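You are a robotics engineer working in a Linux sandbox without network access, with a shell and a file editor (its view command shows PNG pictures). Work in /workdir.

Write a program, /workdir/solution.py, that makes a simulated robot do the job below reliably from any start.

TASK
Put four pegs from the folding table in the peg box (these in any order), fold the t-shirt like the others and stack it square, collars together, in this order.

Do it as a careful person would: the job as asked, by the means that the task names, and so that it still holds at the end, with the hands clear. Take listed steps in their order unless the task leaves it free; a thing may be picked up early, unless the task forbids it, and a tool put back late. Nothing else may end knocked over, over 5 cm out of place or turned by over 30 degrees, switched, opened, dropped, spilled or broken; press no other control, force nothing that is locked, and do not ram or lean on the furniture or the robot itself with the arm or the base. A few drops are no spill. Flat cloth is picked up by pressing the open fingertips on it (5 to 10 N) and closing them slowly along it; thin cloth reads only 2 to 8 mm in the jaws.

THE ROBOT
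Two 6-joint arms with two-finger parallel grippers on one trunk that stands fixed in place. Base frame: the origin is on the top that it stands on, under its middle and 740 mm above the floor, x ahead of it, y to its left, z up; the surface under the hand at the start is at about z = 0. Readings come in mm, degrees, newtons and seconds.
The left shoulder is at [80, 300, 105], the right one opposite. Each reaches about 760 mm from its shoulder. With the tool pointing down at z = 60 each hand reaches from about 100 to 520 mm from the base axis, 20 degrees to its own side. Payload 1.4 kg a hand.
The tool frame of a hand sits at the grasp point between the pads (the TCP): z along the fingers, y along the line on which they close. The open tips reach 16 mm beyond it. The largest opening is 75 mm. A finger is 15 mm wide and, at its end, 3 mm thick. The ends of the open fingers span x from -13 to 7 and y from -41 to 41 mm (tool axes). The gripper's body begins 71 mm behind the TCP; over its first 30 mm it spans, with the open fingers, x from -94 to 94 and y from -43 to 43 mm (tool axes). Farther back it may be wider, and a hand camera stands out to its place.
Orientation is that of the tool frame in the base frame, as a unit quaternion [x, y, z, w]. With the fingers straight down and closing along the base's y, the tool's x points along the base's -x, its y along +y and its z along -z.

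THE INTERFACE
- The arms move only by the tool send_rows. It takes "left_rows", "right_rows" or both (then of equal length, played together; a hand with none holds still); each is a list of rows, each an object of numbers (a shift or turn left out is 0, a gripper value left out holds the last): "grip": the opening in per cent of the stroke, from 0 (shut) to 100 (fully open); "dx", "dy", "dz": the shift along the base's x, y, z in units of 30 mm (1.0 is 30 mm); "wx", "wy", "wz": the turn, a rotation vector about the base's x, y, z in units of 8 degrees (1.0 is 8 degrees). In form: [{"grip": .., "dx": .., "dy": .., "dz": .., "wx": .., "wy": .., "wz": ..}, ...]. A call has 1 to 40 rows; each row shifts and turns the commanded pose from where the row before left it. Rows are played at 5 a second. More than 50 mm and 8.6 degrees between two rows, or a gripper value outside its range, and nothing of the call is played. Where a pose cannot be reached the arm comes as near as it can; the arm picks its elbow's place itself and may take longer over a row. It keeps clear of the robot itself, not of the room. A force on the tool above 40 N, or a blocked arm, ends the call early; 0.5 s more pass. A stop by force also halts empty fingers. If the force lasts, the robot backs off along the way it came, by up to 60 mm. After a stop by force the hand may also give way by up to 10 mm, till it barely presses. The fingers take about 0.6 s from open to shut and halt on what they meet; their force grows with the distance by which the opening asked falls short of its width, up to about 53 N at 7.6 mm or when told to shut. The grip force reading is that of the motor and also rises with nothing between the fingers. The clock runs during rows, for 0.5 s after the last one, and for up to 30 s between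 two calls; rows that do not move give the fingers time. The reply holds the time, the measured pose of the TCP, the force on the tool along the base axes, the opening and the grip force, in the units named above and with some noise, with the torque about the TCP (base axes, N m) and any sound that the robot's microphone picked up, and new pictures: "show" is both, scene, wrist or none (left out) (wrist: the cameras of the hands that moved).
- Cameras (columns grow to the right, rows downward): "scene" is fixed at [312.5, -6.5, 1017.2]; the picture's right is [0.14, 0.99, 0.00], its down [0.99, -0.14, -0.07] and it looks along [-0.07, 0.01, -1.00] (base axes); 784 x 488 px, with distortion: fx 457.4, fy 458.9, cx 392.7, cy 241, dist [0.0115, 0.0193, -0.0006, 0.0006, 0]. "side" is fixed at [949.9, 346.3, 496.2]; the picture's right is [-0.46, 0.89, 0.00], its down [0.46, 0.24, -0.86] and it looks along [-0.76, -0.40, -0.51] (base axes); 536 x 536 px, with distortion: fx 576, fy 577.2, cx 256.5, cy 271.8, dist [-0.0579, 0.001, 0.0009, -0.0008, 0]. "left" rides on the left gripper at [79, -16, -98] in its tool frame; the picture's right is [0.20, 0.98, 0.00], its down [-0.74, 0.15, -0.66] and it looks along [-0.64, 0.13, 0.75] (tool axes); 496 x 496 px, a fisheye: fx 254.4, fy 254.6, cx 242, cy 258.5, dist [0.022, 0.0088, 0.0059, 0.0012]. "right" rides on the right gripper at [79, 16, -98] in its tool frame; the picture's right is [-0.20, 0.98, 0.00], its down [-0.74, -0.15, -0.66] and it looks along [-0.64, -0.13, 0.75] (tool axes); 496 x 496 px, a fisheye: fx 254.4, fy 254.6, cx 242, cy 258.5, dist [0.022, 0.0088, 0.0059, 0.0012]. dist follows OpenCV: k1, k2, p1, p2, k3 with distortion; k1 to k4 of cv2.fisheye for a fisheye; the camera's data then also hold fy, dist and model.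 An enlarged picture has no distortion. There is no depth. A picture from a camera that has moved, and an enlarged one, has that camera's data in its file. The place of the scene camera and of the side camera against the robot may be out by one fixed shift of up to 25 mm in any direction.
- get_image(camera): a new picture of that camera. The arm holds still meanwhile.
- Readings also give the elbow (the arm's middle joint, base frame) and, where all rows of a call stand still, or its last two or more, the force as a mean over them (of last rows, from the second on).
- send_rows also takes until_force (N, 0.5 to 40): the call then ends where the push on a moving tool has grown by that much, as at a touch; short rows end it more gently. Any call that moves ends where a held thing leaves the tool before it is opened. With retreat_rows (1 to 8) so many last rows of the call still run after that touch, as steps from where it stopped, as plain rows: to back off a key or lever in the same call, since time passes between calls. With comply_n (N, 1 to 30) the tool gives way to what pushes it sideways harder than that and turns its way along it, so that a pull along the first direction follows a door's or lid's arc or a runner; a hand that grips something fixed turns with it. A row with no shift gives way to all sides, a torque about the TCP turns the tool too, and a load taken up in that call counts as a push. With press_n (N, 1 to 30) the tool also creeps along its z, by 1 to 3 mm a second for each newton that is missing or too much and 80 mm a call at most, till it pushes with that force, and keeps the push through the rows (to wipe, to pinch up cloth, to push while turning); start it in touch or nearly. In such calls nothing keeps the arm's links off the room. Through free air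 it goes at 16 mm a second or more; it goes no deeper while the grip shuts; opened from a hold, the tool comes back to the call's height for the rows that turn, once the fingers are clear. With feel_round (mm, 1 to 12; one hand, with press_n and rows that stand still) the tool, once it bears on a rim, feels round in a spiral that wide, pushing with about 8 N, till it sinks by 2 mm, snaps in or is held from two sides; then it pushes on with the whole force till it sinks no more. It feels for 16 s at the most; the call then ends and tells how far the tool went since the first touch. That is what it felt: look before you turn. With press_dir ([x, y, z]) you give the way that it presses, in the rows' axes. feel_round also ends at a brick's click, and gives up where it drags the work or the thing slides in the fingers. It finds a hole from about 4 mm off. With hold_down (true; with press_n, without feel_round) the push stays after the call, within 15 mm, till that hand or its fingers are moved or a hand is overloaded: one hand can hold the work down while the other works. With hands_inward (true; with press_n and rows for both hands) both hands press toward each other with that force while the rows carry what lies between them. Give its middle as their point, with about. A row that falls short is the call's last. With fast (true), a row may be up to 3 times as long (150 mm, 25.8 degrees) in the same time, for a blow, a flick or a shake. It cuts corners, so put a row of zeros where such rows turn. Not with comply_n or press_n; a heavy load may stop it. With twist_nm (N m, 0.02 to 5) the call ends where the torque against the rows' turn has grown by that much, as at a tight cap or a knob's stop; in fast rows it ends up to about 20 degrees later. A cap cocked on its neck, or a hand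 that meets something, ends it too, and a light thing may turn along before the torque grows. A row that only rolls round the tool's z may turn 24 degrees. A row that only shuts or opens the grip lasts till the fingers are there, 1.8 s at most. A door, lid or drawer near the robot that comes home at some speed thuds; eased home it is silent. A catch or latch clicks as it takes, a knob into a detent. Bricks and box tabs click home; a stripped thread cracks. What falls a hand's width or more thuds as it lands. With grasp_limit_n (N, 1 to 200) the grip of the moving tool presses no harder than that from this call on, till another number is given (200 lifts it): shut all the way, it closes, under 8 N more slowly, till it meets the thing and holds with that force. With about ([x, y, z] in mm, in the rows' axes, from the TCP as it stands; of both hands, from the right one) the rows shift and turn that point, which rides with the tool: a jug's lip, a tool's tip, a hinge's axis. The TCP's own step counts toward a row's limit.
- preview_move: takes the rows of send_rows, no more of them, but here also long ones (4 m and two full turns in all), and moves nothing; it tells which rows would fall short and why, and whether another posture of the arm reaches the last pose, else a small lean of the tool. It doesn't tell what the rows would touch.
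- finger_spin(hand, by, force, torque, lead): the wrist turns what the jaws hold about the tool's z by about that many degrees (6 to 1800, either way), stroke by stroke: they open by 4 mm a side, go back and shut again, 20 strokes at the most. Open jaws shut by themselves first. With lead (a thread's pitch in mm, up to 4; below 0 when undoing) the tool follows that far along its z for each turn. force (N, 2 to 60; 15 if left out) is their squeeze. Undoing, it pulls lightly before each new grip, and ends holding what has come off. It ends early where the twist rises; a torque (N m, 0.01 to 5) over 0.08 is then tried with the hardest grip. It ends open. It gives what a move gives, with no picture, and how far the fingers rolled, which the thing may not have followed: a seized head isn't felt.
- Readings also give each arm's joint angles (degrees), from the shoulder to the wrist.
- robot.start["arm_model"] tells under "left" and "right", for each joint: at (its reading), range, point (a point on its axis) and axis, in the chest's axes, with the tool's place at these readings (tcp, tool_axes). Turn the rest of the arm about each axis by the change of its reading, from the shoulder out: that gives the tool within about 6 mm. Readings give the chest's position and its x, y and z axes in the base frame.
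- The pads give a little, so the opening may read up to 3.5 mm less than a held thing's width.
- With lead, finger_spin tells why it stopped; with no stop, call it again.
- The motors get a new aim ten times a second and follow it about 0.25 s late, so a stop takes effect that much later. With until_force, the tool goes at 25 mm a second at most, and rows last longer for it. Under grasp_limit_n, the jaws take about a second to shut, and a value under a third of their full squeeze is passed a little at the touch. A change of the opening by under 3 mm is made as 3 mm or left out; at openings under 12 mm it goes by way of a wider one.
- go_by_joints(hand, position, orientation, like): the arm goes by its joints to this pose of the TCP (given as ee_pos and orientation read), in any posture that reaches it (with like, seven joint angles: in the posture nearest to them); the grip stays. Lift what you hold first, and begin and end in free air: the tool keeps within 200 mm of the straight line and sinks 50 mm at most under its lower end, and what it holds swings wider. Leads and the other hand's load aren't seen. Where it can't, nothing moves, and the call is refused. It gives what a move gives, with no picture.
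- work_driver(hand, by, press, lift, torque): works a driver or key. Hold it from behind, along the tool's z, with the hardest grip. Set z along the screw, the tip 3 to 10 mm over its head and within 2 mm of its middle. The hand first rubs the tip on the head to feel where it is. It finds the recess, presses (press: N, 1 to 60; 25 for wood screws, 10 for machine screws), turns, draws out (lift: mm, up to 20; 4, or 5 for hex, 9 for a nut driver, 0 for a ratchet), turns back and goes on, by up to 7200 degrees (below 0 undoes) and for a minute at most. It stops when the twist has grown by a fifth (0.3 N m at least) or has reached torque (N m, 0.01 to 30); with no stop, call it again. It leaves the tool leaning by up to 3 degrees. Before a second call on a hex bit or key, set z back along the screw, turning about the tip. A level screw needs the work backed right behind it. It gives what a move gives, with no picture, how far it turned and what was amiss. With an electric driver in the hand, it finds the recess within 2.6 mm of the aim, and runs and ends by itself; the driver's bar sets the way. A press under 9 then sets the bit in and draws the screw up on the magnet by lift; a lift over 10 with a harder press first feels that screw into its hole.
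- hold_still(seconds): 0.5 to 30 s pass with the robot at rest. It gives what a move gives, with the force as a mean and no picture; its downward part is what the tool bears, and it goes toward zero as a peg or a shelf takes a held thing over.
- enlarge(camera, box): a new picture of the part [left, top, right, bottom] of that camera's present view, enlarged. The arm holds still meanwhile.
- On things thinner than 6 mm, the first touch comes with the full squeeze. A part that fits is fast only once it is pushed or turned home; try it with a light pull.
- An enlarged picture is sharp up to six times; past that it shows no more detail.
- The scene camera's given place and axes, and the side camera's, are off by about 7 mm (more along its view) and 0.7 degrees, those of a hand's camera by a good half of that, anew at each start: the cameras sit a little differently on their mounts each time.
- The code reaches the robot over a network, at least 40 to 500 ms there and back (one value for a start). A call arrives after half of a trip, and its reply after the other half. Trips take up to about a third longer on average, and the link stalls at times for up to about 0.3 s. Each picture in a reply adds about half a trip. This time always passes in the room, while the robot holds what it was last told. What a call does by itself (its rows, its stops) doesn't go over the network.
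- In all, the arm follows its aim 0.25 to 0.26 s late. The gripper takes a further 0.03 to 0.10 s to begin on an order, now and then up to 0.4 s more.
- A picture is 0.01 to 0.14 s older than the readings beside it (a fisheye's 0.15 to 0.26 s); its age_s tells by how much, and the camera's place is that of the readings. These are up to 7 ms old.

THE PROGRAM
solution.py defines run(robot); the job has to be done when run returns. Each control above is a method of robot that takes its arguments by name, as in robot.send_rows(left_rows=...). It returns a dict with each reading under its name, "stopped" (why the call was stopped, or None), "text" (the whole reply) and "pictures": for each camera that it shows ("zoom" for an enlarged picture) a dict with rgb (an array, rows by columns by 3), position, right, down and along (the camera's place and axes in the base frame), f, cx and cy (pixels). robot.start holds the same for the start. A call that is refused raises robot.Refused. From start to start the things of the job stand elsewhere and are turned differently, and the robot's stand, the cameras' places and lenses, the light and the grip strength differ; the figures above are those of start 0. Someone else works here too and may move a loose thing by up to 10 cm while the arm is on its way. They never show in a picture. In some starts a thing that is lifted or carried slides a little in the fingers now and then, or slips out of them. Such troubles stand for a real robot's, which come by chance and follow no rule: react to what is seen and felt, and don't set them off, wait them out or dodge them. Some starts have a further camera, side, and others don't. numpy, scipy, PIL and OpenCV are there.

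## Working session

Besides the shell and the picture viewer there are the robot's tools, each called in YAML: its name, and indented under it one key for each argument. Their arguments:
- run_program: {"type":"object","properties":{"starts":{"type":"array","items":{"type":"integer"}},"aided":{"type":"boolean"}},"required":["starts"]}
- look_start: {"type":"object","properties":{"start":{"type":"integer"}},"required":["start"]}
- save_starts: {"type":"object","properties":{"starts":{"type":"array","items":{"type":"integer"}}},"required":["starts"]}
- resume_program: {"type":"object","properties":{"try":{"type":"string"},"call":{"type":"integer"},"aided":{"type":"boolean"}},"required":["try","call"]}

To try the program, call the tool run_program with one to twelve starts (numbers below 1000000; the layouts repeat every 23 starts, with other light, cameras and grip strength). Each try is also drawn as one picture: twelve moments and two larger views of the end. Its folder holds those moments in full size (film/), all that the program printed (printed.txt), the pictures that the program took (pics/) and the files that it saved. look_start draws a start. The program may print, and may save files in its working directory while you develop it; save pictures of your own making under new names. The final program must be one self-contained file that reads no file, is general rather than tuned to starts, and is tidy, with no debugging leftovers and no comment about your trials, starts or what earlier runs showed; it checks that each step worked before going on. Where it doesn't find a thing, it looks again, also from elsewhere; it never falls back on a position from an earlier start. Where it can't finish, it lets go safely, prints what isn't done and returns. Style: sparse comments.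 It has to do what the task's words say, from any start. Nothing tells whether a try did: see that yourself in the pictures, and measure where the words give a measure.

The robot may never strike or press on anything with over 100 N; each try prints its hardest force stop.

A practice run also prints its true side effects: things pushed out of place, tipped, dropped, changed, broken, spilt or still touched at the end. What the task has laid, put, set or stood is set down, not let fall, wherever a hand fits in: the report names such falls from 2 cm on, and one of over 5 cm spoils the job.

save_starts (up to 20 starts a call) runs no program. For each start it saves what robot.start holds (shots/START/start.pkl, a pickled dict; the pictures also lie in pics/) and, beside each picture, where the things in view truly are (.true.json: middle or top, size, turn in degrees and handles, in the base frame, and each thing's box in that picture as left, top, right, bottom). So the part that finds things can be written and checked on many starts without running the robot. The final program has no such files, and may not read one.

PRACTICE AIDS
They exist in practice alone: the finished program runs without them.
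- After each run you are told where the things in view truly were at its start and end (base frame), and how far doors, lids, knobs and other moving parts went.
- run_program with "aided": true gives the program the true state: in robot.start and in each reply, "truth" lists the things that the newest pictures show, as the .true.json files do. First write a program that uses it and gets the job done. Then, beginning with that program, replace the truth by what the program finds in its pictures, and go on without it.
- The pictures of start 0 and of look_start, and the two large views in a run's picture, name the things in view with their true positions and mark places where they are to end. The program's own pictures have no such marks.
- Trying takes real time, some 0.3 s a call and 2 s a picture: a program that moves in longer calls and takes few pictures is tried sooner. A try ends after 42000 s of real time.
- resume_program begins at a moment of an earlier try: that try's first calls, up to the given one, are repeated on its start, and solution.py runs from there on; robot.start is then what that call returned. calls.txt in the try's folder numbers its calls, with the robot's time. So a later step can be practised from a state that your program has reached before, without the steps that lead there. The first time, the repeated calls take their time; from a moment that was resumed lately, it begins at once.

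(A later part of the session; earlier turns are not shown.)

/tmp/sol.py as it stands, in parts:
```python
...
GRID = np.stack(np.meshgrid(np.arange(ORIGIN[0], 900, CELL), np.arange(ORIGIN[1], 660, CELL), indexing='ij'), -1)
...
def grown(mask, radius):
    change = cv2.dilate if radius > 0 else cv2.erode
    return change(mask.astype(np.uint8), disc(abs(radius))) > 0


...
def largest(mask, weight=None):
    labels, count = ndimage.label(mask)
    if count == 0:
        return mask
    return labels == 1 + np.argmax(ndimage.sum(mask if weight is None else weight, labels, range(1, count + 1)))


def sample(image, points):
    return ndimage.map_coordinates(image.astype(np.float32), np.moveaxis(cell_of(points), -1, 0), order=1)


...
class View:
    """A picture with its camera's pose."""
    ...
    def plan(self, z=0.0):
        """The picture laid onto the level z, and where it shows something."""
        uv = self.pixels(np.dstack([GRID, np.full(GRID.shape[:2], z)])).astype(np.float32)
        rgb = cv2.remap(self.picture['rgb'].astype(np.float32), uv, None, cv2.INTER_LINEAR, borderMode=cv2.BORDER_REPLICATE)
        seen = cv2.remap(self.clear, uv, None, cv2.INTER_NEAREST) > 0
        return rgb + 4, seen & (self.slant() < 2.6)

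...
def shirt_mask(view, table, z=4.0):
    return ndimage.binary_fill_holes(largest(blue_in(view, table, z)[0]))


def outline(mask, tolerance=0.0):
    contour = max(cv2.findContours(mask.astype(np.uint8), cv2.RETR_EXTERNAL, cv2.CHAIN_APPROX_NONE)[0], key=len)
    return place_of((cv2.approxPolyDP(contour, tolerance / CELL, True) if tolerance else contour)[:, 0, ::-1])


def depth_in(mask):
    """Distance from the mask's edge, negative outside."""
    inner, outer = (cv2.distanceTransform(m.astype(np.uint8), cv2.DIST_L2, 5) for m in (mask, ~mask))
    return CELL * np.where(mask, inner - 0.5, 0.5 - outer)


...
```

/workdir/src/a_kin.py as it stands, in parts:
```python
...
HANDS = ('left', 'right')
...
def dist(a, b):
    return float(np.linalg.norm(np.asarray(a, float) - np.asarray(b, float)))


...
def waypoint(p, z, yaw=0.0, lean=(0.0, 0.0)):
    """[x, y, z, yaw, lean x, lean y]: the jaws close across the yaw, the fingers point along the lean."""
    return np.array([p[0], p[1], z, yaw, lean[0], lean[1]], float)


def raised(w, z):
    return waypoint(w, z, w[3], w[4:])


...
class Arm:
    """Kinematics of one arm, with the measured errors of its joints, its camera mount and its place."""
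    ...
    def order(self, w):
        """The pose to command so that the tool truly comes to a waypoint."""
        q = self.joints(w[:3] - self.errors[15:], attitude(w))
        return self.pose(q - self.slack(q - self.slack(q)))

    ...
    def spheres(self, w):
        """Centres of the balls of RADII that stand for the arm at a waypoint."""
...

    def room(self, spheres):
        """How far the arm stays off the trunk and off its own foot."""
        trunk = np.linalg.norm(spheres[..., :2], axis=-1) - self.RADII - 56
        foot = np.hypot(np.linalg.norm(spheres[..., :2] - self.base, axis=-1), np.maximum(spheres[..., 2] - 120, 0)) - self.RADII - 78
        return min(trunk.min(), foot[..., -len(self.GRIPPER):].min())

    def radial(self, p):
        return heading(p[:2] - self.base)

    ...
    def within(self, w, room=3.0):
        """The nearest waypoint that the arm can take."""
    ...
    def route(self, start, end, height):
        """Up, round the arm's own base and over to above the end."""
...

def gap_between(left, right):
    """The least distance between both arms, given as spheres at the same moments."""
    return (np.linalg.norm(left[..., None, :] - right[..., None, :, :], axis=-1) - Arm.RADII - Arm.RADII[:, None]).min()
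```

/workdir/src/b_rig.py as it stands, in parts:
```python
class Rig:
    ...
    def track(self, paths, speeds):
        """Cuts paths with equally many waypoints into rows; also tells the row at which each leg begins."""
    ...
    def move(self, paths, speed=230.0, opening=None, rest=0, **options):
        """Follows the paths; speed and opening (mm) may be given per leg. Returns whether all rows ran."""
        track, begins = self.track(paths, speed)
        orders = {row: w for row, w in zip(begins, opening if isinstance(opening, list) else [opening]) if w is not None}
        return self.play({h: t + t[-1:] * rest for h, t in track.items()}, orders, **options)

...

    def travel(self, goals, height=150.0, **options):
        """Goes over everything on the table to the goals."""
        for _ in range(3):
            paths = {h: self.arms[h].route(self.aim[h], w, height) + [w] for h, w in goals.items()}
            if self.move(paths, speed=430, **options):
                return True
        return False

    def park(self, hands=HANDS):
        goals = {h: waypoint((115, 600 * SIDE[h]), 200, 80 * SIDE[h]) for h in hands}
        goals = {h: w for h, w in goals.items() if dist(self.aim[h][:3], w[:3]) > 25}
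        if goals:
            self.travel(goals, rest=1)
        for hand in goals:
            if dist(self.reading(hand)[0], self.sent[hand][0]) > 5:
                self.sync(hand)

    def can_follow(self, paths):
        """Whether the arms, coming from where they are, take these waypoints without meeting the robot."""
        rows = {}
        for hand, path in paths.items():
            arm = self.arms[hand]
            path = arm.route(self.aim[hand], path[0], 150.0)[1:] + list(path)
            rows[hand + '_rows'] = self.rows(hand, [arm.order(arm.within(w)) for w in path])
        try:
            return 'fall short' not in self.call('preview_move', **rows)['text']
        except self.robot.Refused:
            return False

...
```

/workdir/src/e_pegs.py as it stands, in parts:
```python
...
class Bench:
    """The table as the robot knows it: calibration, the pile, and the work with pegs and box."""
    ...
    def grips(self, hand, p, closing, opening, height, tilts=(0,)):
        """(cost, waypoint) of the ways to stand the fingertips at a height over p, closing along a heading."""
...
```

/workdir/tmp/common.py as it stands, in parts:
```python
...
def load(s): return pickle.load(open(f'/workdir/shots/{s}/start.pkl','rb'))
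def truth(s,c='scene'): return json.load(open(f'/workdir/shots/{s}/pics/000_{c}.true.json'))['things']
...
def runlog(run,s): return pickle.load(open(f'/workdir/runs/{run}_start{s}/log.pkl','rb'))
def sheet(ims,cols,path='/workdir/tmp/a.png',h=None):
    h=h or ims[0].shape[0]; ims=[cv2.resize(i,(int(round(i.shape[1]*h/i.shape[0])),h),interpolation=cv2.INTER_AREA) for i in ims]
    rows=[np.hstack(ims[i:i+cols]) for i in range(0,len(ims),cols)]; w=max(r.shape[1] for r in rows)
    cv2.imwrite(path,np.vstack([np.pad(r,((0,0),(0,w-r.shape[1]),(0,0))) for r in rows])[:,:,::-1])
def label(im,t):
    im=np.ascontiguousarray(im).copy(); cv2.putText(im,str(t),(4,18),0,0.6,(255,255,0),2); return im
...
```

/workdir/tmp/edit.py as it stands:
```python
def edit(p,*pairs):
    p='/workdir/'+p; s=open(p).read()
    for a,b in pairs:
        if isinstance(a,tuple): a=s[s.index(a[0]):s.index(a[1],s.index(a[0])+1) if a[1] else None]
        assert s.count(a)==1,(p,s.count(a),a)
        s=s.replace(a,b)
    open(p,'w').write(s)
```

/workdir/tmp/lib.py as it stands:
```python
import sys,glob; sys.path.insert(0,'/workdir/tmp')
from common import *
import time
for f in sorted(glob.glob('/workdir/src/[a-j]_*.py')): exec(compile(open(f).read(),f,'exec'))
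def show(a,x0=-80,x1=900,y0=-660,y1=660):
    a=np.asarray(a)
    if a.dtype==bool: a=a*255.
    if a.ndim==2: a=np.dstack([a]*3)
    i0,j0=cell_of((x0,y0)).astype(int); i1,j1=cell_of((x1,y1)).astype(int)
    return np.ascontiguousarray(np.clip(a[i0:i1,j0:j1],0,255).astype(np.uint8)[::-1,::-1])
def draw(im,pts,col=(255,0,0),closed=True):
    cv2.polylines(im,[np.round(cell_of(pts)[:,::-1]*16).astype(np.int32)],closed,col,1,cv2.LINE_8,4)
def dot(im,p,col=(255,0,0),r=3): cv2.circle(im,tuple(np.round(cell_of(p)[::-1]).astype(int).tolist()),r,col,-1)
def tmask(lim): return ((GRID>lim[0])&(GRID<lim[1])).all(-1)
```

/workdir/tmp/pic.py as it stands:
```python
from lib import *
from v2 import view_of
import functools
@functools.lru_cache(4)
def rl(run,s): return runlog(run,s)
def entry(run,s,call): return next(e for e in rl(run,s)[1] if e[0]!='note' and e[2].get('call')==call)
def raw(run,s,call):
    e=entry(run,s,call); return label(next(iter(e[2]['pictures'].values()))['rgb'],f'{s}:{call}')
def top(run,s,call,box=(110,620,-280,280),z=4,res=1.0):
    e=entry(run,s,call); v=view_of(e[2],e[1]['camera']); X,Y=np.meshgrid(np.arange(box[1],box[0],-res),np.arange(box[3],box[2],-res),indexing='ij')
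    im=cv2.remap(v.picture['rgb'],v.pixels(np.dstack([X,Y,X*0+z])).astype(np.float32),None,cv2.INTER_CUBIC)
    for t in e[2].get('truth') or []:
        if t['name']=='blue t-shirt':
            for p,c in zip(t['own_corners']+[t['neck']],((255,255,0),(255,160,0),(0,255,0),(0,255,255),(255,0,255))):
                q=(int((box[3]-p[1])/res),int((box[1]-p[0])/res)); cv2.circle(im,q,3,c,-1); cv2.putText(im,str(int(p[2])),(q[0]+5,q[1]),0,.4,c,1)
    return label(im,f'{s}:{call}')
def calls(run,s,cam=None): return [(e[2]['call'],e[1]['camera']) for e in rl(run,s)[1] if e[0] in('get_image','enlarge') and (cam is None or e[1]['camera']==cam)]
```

View /workdir/tmp/a.png

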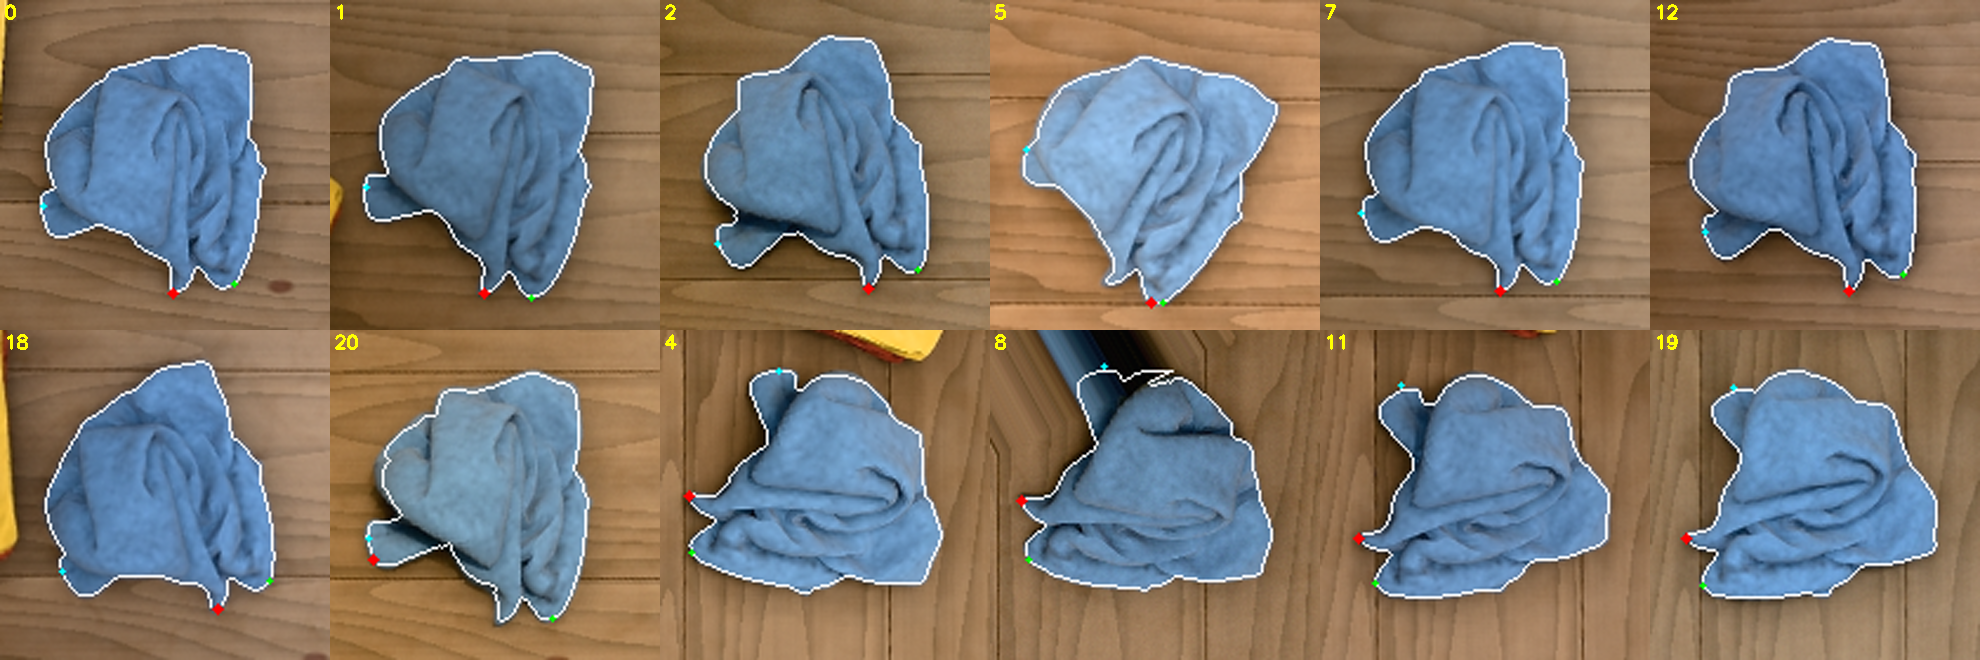

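```bash
cd /workdir && python3 - <<'E'
import sys; sys.path.insert(0,'/workdir/tmp')
from edit import edit
edit('src/a_kin.py',
(("    def room(self, spheres):","    def radial(self, p):"),
'''    def sweep(self, path):
        """The arm's spheres at the waypoints of a path and between them."""
        path = np.atleast_2d(path)
        halves = np.repeat(path, 2, 0)
        return np.array([self.spheres(self.within(w)) for w in (halves[1:] + halves[:-1]) / 2])

    def room(self, spheres):
        """How far the arm stays off the trunk and off its own foot."""
        def off(place, top):
            return np.hypot(np.linalg.norm(spheres[..., :2] - place, axis=-1), np.maximum(spheres[..., 2] - top, 0)) - self.RADII

        return min(off(0, 900).min() - 20, off(0, 60).min() - 56, off(self.base, 120)[..., -len(self.GRIPPER):].min() - 75)

'''),
(("def gap_between(left, right):",None),
'''def gaps_between(one, other):
    """The distance between both arms at each moment for which their spheres are given."""
    return (np.linalg.norm(one[..., None, :] - other[..., None, :, :], axis=-1) - Arm.RADII - Arm.RADII[:, None]).min((-1, -2))
'''))
edit('src/b_rig.py',
(("    def travel(self, goals","    def park(self"),
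'''    def ways(self, goals, height=150.0):
        """Plans for going to the goals, the best first: high or low, the hands together or one after the other."""
        found = []
        for heights in itertools.product((height, 85.0), repeat=len(goals)):
            paths = {h: self.arms[h].route(self.aim[h], w, z) + [w] for (h, w), z in zip(goals.items(), heights)}
            swept = {h: self.arms[h].sweep([self.aim[h]] + paths.get(h, [])) for h in HANDS}
            plans = [([paths], gaps_between(*swept.values()))]
            for one, other in itertools.permutations(goals, 2):
                gaps = np.r_[gaps_between(swept[one], swept[other][0]), gaps_between(swept[one][-1], swept[other])]
                plans.append(([{one: paths[one]}, {other: paths[other]}], gaps))
            found += [(np.sum(np.maximum(18 - gaps, 0) ** 2) + 30 * len(plan) + 20 * heights.count(85.0), plan) for plan, gaps in plans]
        return [plan for _, plan in sorted(found, key=lambda option: option[0])]

    def travel(self, goals, height=150.0, **options):
        """Goes over everything on the table to the goals."""
        for attempt in range(5):
            plans = self.ways(goals, height)
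            if all(self.move(paths, speed=430, **options) for paths in plans[attempt % len(plans)]):
                return True
        return False

'''),
(("        rows = {}\n        for hand, path in paths.items():\n            arm = self.arms[hand]\n            path = arm.route","        try:\n            return 'fall"),
'''        track = {hand: [self.aim[hand]] for hand in paths}
        for leg in self.ways({h: path[0] for h, path in paths.items()})[0] + [paths]:
            count = len(next(iter(leg.values())))
            for hand in paths:
                track[hand] += list(leg.get(hand, track[hand][-1:] * count))
        rows = {h + '_rows': self.rows(h, [self.arms[h].order(self.arms[h].within(w)) for w in t[1:]]) for h, t in track.items()}
'''))
E
cd tmp; cat > q.py <<'E'
from lib import *
A={h:Arm(h) for h in HANDS}
class R: arms=A
B=Bench(R)
def cands(h,p,closing,arc):
    out=[]
    for cost,w in B.grips(h,p,closing,35,0,(0,6,-6,12,-12)):
        if all(dist(w[3:],v[3:])>9 for _,v,_ in out) and len(out)<24:
            path=[raised(w,60),w]+[waypoint(p+(0,d),z,w[3],w[4:]) for d,z in arc]
            S=A[h].sweep(path)
            if A[h].room(S)>0: out.append((cost,w,S))
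    return out
for x0 in (125,150,175,200):
  for y0 in (0,-40,40):
    line=[]
    for cl in (0,-45,90):
        near=cands('right',np.array([x0+18,y0+145.]),cl,[(-50,55),(-100,28)]); far=cands('left',np.array([x0+345,y0+230.]),90,[(-135,110),(-270,28)])
        best=min(((c1+c2+3*max(0,12-gaps_between(S1,S2).min()),gaps_between(S1,S2).min(),w1[3:].round(),w2[3:].round()) for c1,w1,S1 in near for c2,w2,S2 in far),key=lambda o:o[0],default=None)
        line.append(best and f'{best[0]:.0f} gap{best[1]:.0f} {best[2]}{best[3]}')
    print(x0,y0,*line,sep=' | ')
E
time python3 q.py
```

```text
125 | 0 | 33 gap22 [90.  0. 24.][-0.  0.  0.] | 76 gap15 [45.  0.  0.][ -0.  36. -12.] | 15 gap11 [180.  -0.   0.][-0.  0.  0.]
125 | -40 | 21 gap13 [90.  0. 12.][0. 0. 0.] | 27 gap10 [45.  8.  8.][0. 0. 0.] | 12 gap39 [180.  -0.   0.][0. 0. 0.]
125 | 40 | 45 gap36 [90.  0. 36.][0. 0. 0.] | 82 gap18 [45. -4. 13.][ 0. 36.  0.] | 42 gap15 [180.   0.  12.][0. 0. 0.]
150 | 0 | 40 gap23 [90.  0. 30.][-0.  0.  0.] | 34 gap18 [45. 17. 17.][-0.  0.  0.] | 24 gap13 [180.  12.  -0.][-0.  0.  0.]
150 | -40 | 34 gap27 [90.  0. 24.][0. 0. 0.] | 34 gap31 [45. 17. 17.][0. 0. 0.] | 12 gap33 [180.  -0.   0.][0. 0. 0.]
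150 | 40 | 46 gap25 [90.  0. 36.][0. 0. 0.] | 70 gap24 [45. 13. 30.][0. 0. 0.] | 50 gap9 [180.   0.  12.][0. 0. 0.]
175 | 0 | 48 gap11 [90.  0. 30.][-0.  6. -0.] | 46 gap18 [45. 21. 21.][-0.  6. -0.] | 48 gap6 [180.  12.  -0.][-0.  6. -0.]
175 | -40 | 40 gap19 [90.  0. 24.][-0.  6. -0.] | 40 gap18 [45. 17. 17.][-0.  6. -0.] | 19 gap23 [180.  -0.   0.][-0.  6. -0.]
175 | 40 | 68 gap7 [90.  0. 36.][-0.  6. -0.] | 62 gap7 [45. 21. 21.][-0.  6. -0.] | 67 gap10 [180.  12.  12.][-0.  6. -0.]
200 | 0 | 72 gap6 [90.  0. 30.][ 0. 12.  0.] | 77 gap4 [45. 21. 21.][ 0. 12.  0.] | 55 gap13 [180.   0.  12.][ 0. 12.  0.]
200 | -40 | 46 gap16 [90.  0. 24.][-0. 12. -0.] | 50 gap11 [45. 17. 17.][-0. 12. -0.] | 37 gap30 [180.  12.  -0.][-0. 12. -0.]
200 | 40 | 89 gap16 [90. 12. 36.][-0. 12. -0.] | 89 gap13 [45. 17. 34.][-0. 12. -0.] | 84 gap15 [-0. -6. 12.][-0. 36. -0.]
real	0m4.703s
user	0m4.565s
sys	0m0.105s
```

```bash
cd /workdir/tmp && cat > q3.py <<'E'
from pic import *
def lobe(mask,a=12,b=30):
    blunt=grown(grown(mask,-a),a); rim=outline(largest(blunt)); out=-sample(depth_in(grown(grown(mask,-b),b)),rim)
    i=out.argmax(); far=np.linalg.norm(rim-rim[i],axis=1)>50
    return rim[i],out[i],out[far].max()
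ims=[]
for s in range(40):
    st=load(s); v=View(st['pictures']['scene']); t=[t for t in truth(s) if t['name']=='blue t-shirt']
    if not t: continue
    t=t[0]; c=np.array(t['centre'][:2]); m=shirt_mask(v,np.linalg.norm(GRID-c,axis=-1)<170)
    if m.sum()<4500: continue
    p,a,b=lobe(m)
    im=np.ascontiguousarray(np.clip(v.plan(4)[0],0,255).astype(np.uint8)); draw(im,outline(m),(255,255,255)); dot(im,p,(255,0,0),3); dot(im,t['own_corners'][3][:2],(0,255,255),2)
    ims.append(label(cv2.resize(show(im,c[0]-150,c[0]+150,c[1]-150,c[1]+150),(200,200)),f'{s} {a:.0f} {b:.0f}'))
sheet(ims,10)
for s in (0,1,2,5,7,12,18,20,4,8,11,19):
    st,L=runlog('009',s)
    i=next(i for i,e in enumerate(L) if e[0]=='note' and e[1][0]=='mask'); m=np.unpackbits(L[i][1][1])[:GRID[...,0].size].reshape(GRID.shape[:2])>0
    e=next(e for e in L[:i][::-1] if e[0]=='enlarge'); t=[t for t in e[2]['truth'] if t['name']=='blue t-shirt'][0]
    print(s,[(round(dist(r[0],t['own_corners'][3][:2])),round(r[1]),round(r[2])) for r in (lobe(m,12,30),lobe(m,12,24),lobe(m,14,26),lobe(m,14,22))])
E
python3 q3.py
```

```text
0 [(17, 17, 14), (17, 10, 9), (19, 15, 10), (168, 7, 3)]
1 [(19, 25, 13), (19, 21, 9), (21, 20, 9), (21, 15, 7)]
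2 [(22, 31, 13), (22, 25, 9), (19, 28, 12), (19, 23, 9)]
5 [(172, 15, 11), (172, 11, 6), (171, 11, 7), (171, 6, 6)]
7 [(14, 17, 13), (168, 10, 9), (18, 15, 8), (24, 9, 5)]
12 [(23, 22, 14), (23, 19, 11), (22, 21, 12), (22, 17, 7)]
18 [(22, 12, 12), (165, 9, 7), (28, 9, 9), (172, 7, 3)]
20 [(12, 35, 13), (12, 32, 10), (17, 33, 10), (17, 29, 7)]
4 [(18, 26, 16), (18, 19, 11), (18, 21, 9), (18, 18, 7)]
8 [(17, 17, 11), (26, 11, 7), (17, 13, 7), (23, 7, 7)]
11 [(25, 27, 15), (25, 22, 10), (22, 23, 11), (22, 16, 6)]
19 [(25, 16, 15), (170, 10, 6), (168, 9, 7), (168, 6, 2)]
```

View /workdir/tmp/a.png

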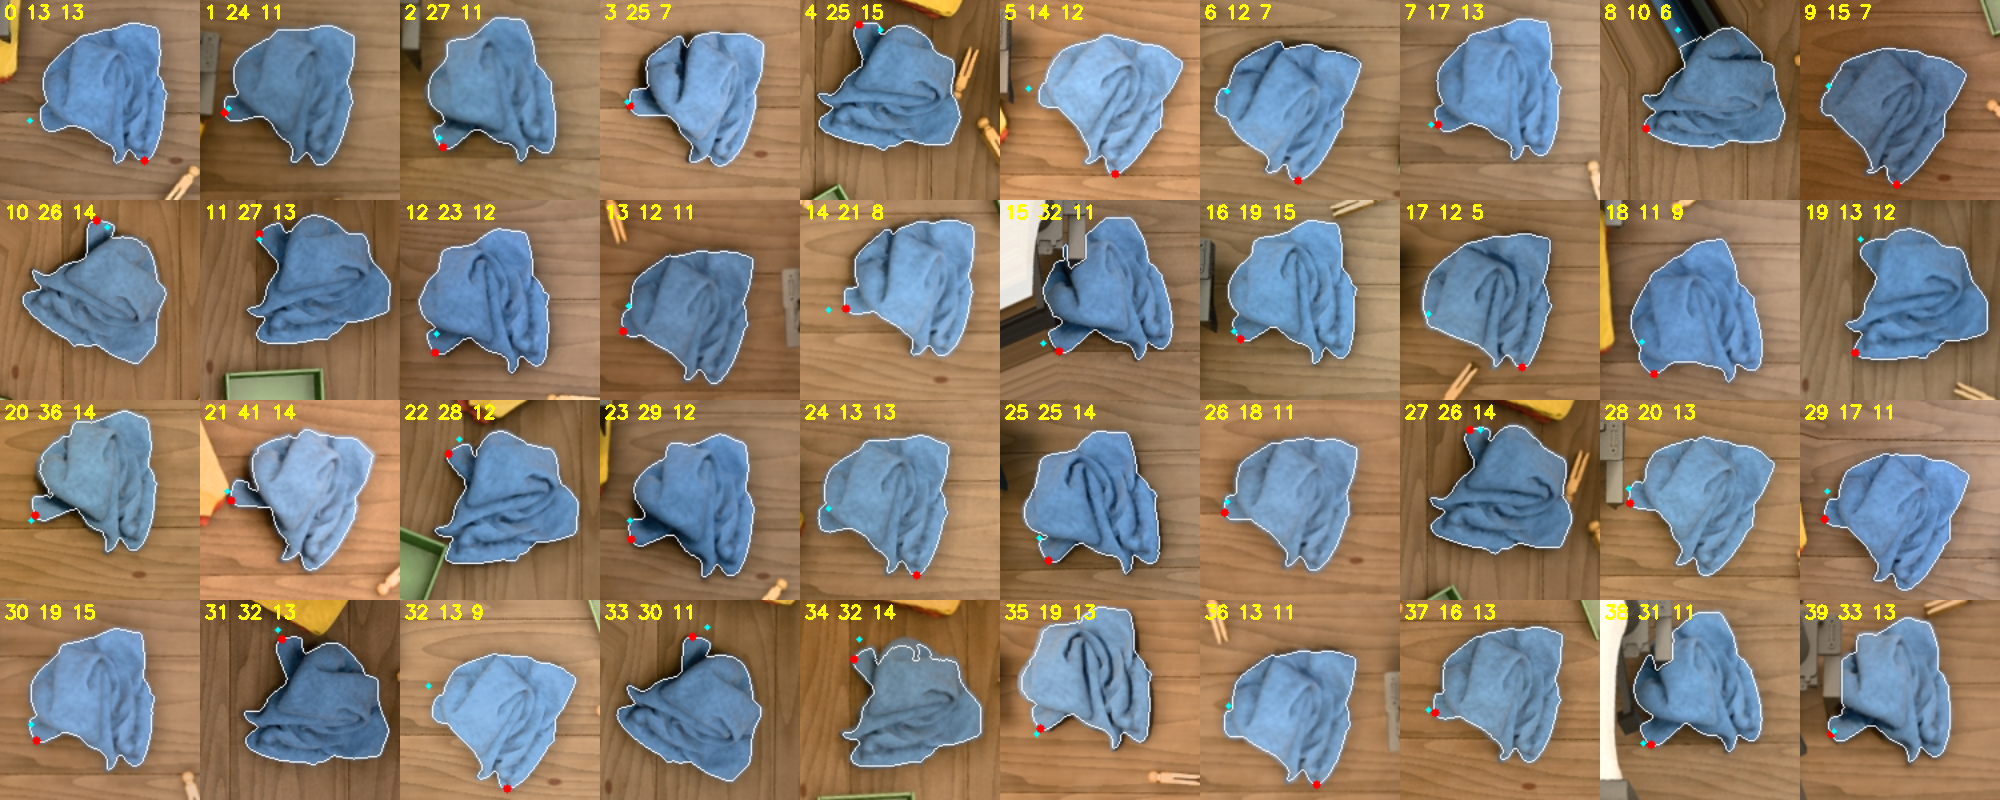

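```bash
cd /workdir && grep -h -B2 'carry failed' runs/009_start{0,5,12}/log.txt | cut -c1-330; grep -c -i 'left the\|slip' runs/00[5-9]_start*/log.txt | grep -v ':0'; grep -h 'pile at\|^pile \|^push\|^slid\|landing' runs/009_start{1,7}/log.txt | cut -c1-200; grep -n -A12 'slide' runs/009_start1/log.txt | tail -42 | cut -c1-230 | grep -v preview | head -24
```

```text
  #269 t=441.0 +25s send_rows 5 l[258, 166, 19] w3.4 F[0, 0, 10] r[496, 98, 18] w1.4 F[7, 5, 1]
  #270 t=443.9 +33s send_rows 10 l[438, 105, 457] w2.8 F[4, -2, 7] r[437, -137, 458] w1.0 F[4, 0, 8]
carry failed time: 443.9
--
  #254 t=376.0 +34s send_rows 5 l[190, -121, 20] w3.8 F[0, -4, 5] r[464, -215, 16] w1.1 F[-3, -3, 3]
  #255 t=379.5 +55s send_rows 14 l[189, -79, 29] w3.8 F[0, -2, 2] r[462, 21, 25] w0.8 F[4, 2, 1]
carry failed time: 379.5
--
  #763 t=507.7 +2s send_rows 5 l[436, 5, 134] w35.4 F[-1, 0, -1] r[188, 65, 147] w27.0 F[0, -1, -1] stopped in row 2 (left hand): the arm was blocked (arm near the other arm); the commanded pose is now the measured one
  #764 t=508.6 +2s send_rows 28 l[436, 5, 132] w27.3 F[-1, 1, -1] r[188, 65, 147] w27.0 F[0, 0, 0] stopped in row 2 (left hand): the arm was blocked (arm near the other arm); the commanded pose is now the measured one
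carry failed time: 508.6
runs/005_start11/log.txt:1
runs/005_start3/log.txt:1
runs/008_start5/log.txt:1
runs/009_start0/log.txt:1
runs/009_start12/log.txt:1
runs/009_start5/log.txt:1
pile [366.0, 374.1] [[367.3, 373.4], 160.37, 220.8, 182.85]
slide [[408.1, -227.3], 155.22] [[31.0, -124.0], 180.0]
slide [[30.8, -115.3], 182.59] [[31.0, -124.0], 180.0]
pile at [371.5, 355.8] 186.49 249.21 200.75 [[367.3, 373.4], -19.63]
landing [[486.2, 8.1], 6.49]
slid False [[371.5, 355.8], 6.49]
pile at [365.5, 357.1] 62.57 296.76 250.7 [[371.5, 355.8], 6.49]
pile at [373.5, 354.2] 60.91 276.54 248.38 [[371.5, 355.8], 6.49]
pile at [379.6, 358.6] 51.92 277.29 239.45 [[371.5, 355.8], 6.49]
push left 90 17.93 -2.15 1 [383.0, 254.7, 23.6, -83.5, -1.7, 14.9] [377.5, 272.2, 23.6, -85.7, -1.1, 15.0]
pile at [363.0, 368.6] 64.27 297.22 254.47 [[369.8, 373.7], 4.34]
pile at [372.4, 371.4] 64.82 283.34 252.55 [[369.8, 373.7], 4.34]
pile at [379.1, 370.3] 49.31 274.51 239.18 [[369.8, 373.7], 4.34]
push left 180 2.48 -0.3 1 [488.0, 382.7, 24.0, 4.3, -5.0, -0.4] [485.6, 381.9, 24.0, 4.0, -5.0, -0.4]
pile at [347.2, 367.9] 71.6 301.12 254.93 [[367.3, 373.5], 4.05]
pile at [353.1, 367.2] 79.1 286.99 250.33 [[367.3, 373.5], 4.05]
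pile at [359.2, 371.0] 65.5 281.21 249.88 [[367.3, 373.5], 4.05]
push left 270 0.1 -0.01 1 [360.2, 475.0, 23.6, 94.0, 1.1, -15.0] [360.2, 475.0, 23.6, 94.0, 1.1, -15.0]
pile at [347.1, 367.3] 71.44 299.72 254.87 [[367.3, 373.4], 4.03]
pile at [353.9, 365.9] 77.75 283.08 251.95 [[367.3, 373.4], 4.03]
pile at [354.5, 367.9] 74.83 286.18 254.34 [[367.3, 373.4], 4.03]
slide [[30.8, -115.3], 182.59] [[408.1, -227.3], 155.22]
slide [[27.4, -117.9], 182.53] [[408.1, -227.3], 155.22]
slide [[27.2, -117.3], 182.61] [[408.1, -227.3], 155.22]
slide [[26.9, -117.9], 182.54] [[408.1, -227.3], 155.22]
slide [[26.3, -117.6], 182.37] [[408.1, -227.3], 155.22]
slide [[22.0, -117.2], 182.92] [[408.1, -227.3], 155.22]
pile [600.2, 195.8] None
pile [438.1, 433.6] [[423.0, 442.4], 189.73, 229.57, 185.28]
slide [[322.7, -227.1], 169.28] [[31.0, -124.0], 180.0]
slide [[30.5, -119.9], 181.95] [[31.0, -124.0], 180.0]
pile at [422.5, 444.5] 190.34 230.01 189.77 [[423.0, 442.4], 9.73]
pile at [329.1, 374.2] 58.96 354.62 232.27 [[422.5, 444.5], 10.34]
slide [[30.5, -119.9], 181.95] [[322.7, -227.1], 169.28]
slide [[311.9, -227.5], 170.05] [[322.7, -227.1], 169.28]
496-  #307 t=464.9 +4s send_rows 1 r[99, -112, 61] w0.0 F[0, -1, 19]
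497-  #308 t=465.9 +2s send_rows 1 r[94, -113, 42] w22.1 F[0, 4, 2]
498-  #309 t=467.2 +2s send_rows 3 r[91, -113, 92] w22.1 F[0, 0, 0]
499-  #310 t=None +1s get_image right 
500-  # shirt [[225, 335, 2], [354, 237, 11], [305, 342, 28], [392, 507, 47]] [279.0, 320.0, 29.0] 0.29
501:slide [[26.9, -117.9], 182.54] [[408.1, -227.3], 155.22]
503-  #312 t=469.8 +3s send_rows 7 r[89, -114, 95] w25.9 F[0, -2, 0]
504-  #313 t=None +1s get_image right 
505-  # shirt [[225, 335, 2], [354, 237, 11], [305, 342, 28], [392, 507, 47]] [279.0, 320.0, 29.0] 0.29
506-box [[29.7, -115.5], 181.93] [[26.9, -117.9], 182.54]
507-  #314 t=471.8 +4s send_rows 5 r[90, -114, 60] w25.9 F[-1, 3, 23]
508-  #315 t=473.6 +5s send_rows 1 r[98, -113, 60] w0.0 F[0, 1, 22]
509-  #316 t=474.6 +2s send_rows 1 r[94, -116, 43] w22.1 F[1, 0, 2]
510-  #317 t=475.9 +2s send_rows 3 r[92, -114, 91] w22.1 F[0, 0, -1]
511-  #318 t=None +1s get_image right 
512-  # shirt [[225, 335, 2], [354, 237, 11], [305, 342, 28], [392, 507, 47]] [279.0, 320.0, 29.0] 0.29
513:slide [[26.3, -117.6], 182.37] [[408.1, -227.3], 155.22]
515-  #320 t=478.5 +3s send_rows 7 r[90, -113, 96] w25.9 F[1, 0, 0]
516-  #321 t=None +1s get_image right 
517-  # shirt [[225, 335, 2], [354, 237, 11], [305, 342, 28], [392, 507, 47]] [279.0, 320.0, 29.0] 0.29
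518-box [[29.2, -115.6], 181.6] [[26.3, -117.6], 182.37]
519-  #322 t=480.5 +4s send_rows 5 r[90, -114, 60] w25.9 F[-1, 0, 20]
520-  #323 t=482.3 +5s send_rows 1 r[98, -113, 61] w0.0 F[1, 0, 20]
521-  #324 t=483.4 +2s send_rows 1 r[93, -116, 43] w22.1 F[1, 0, 3]
```

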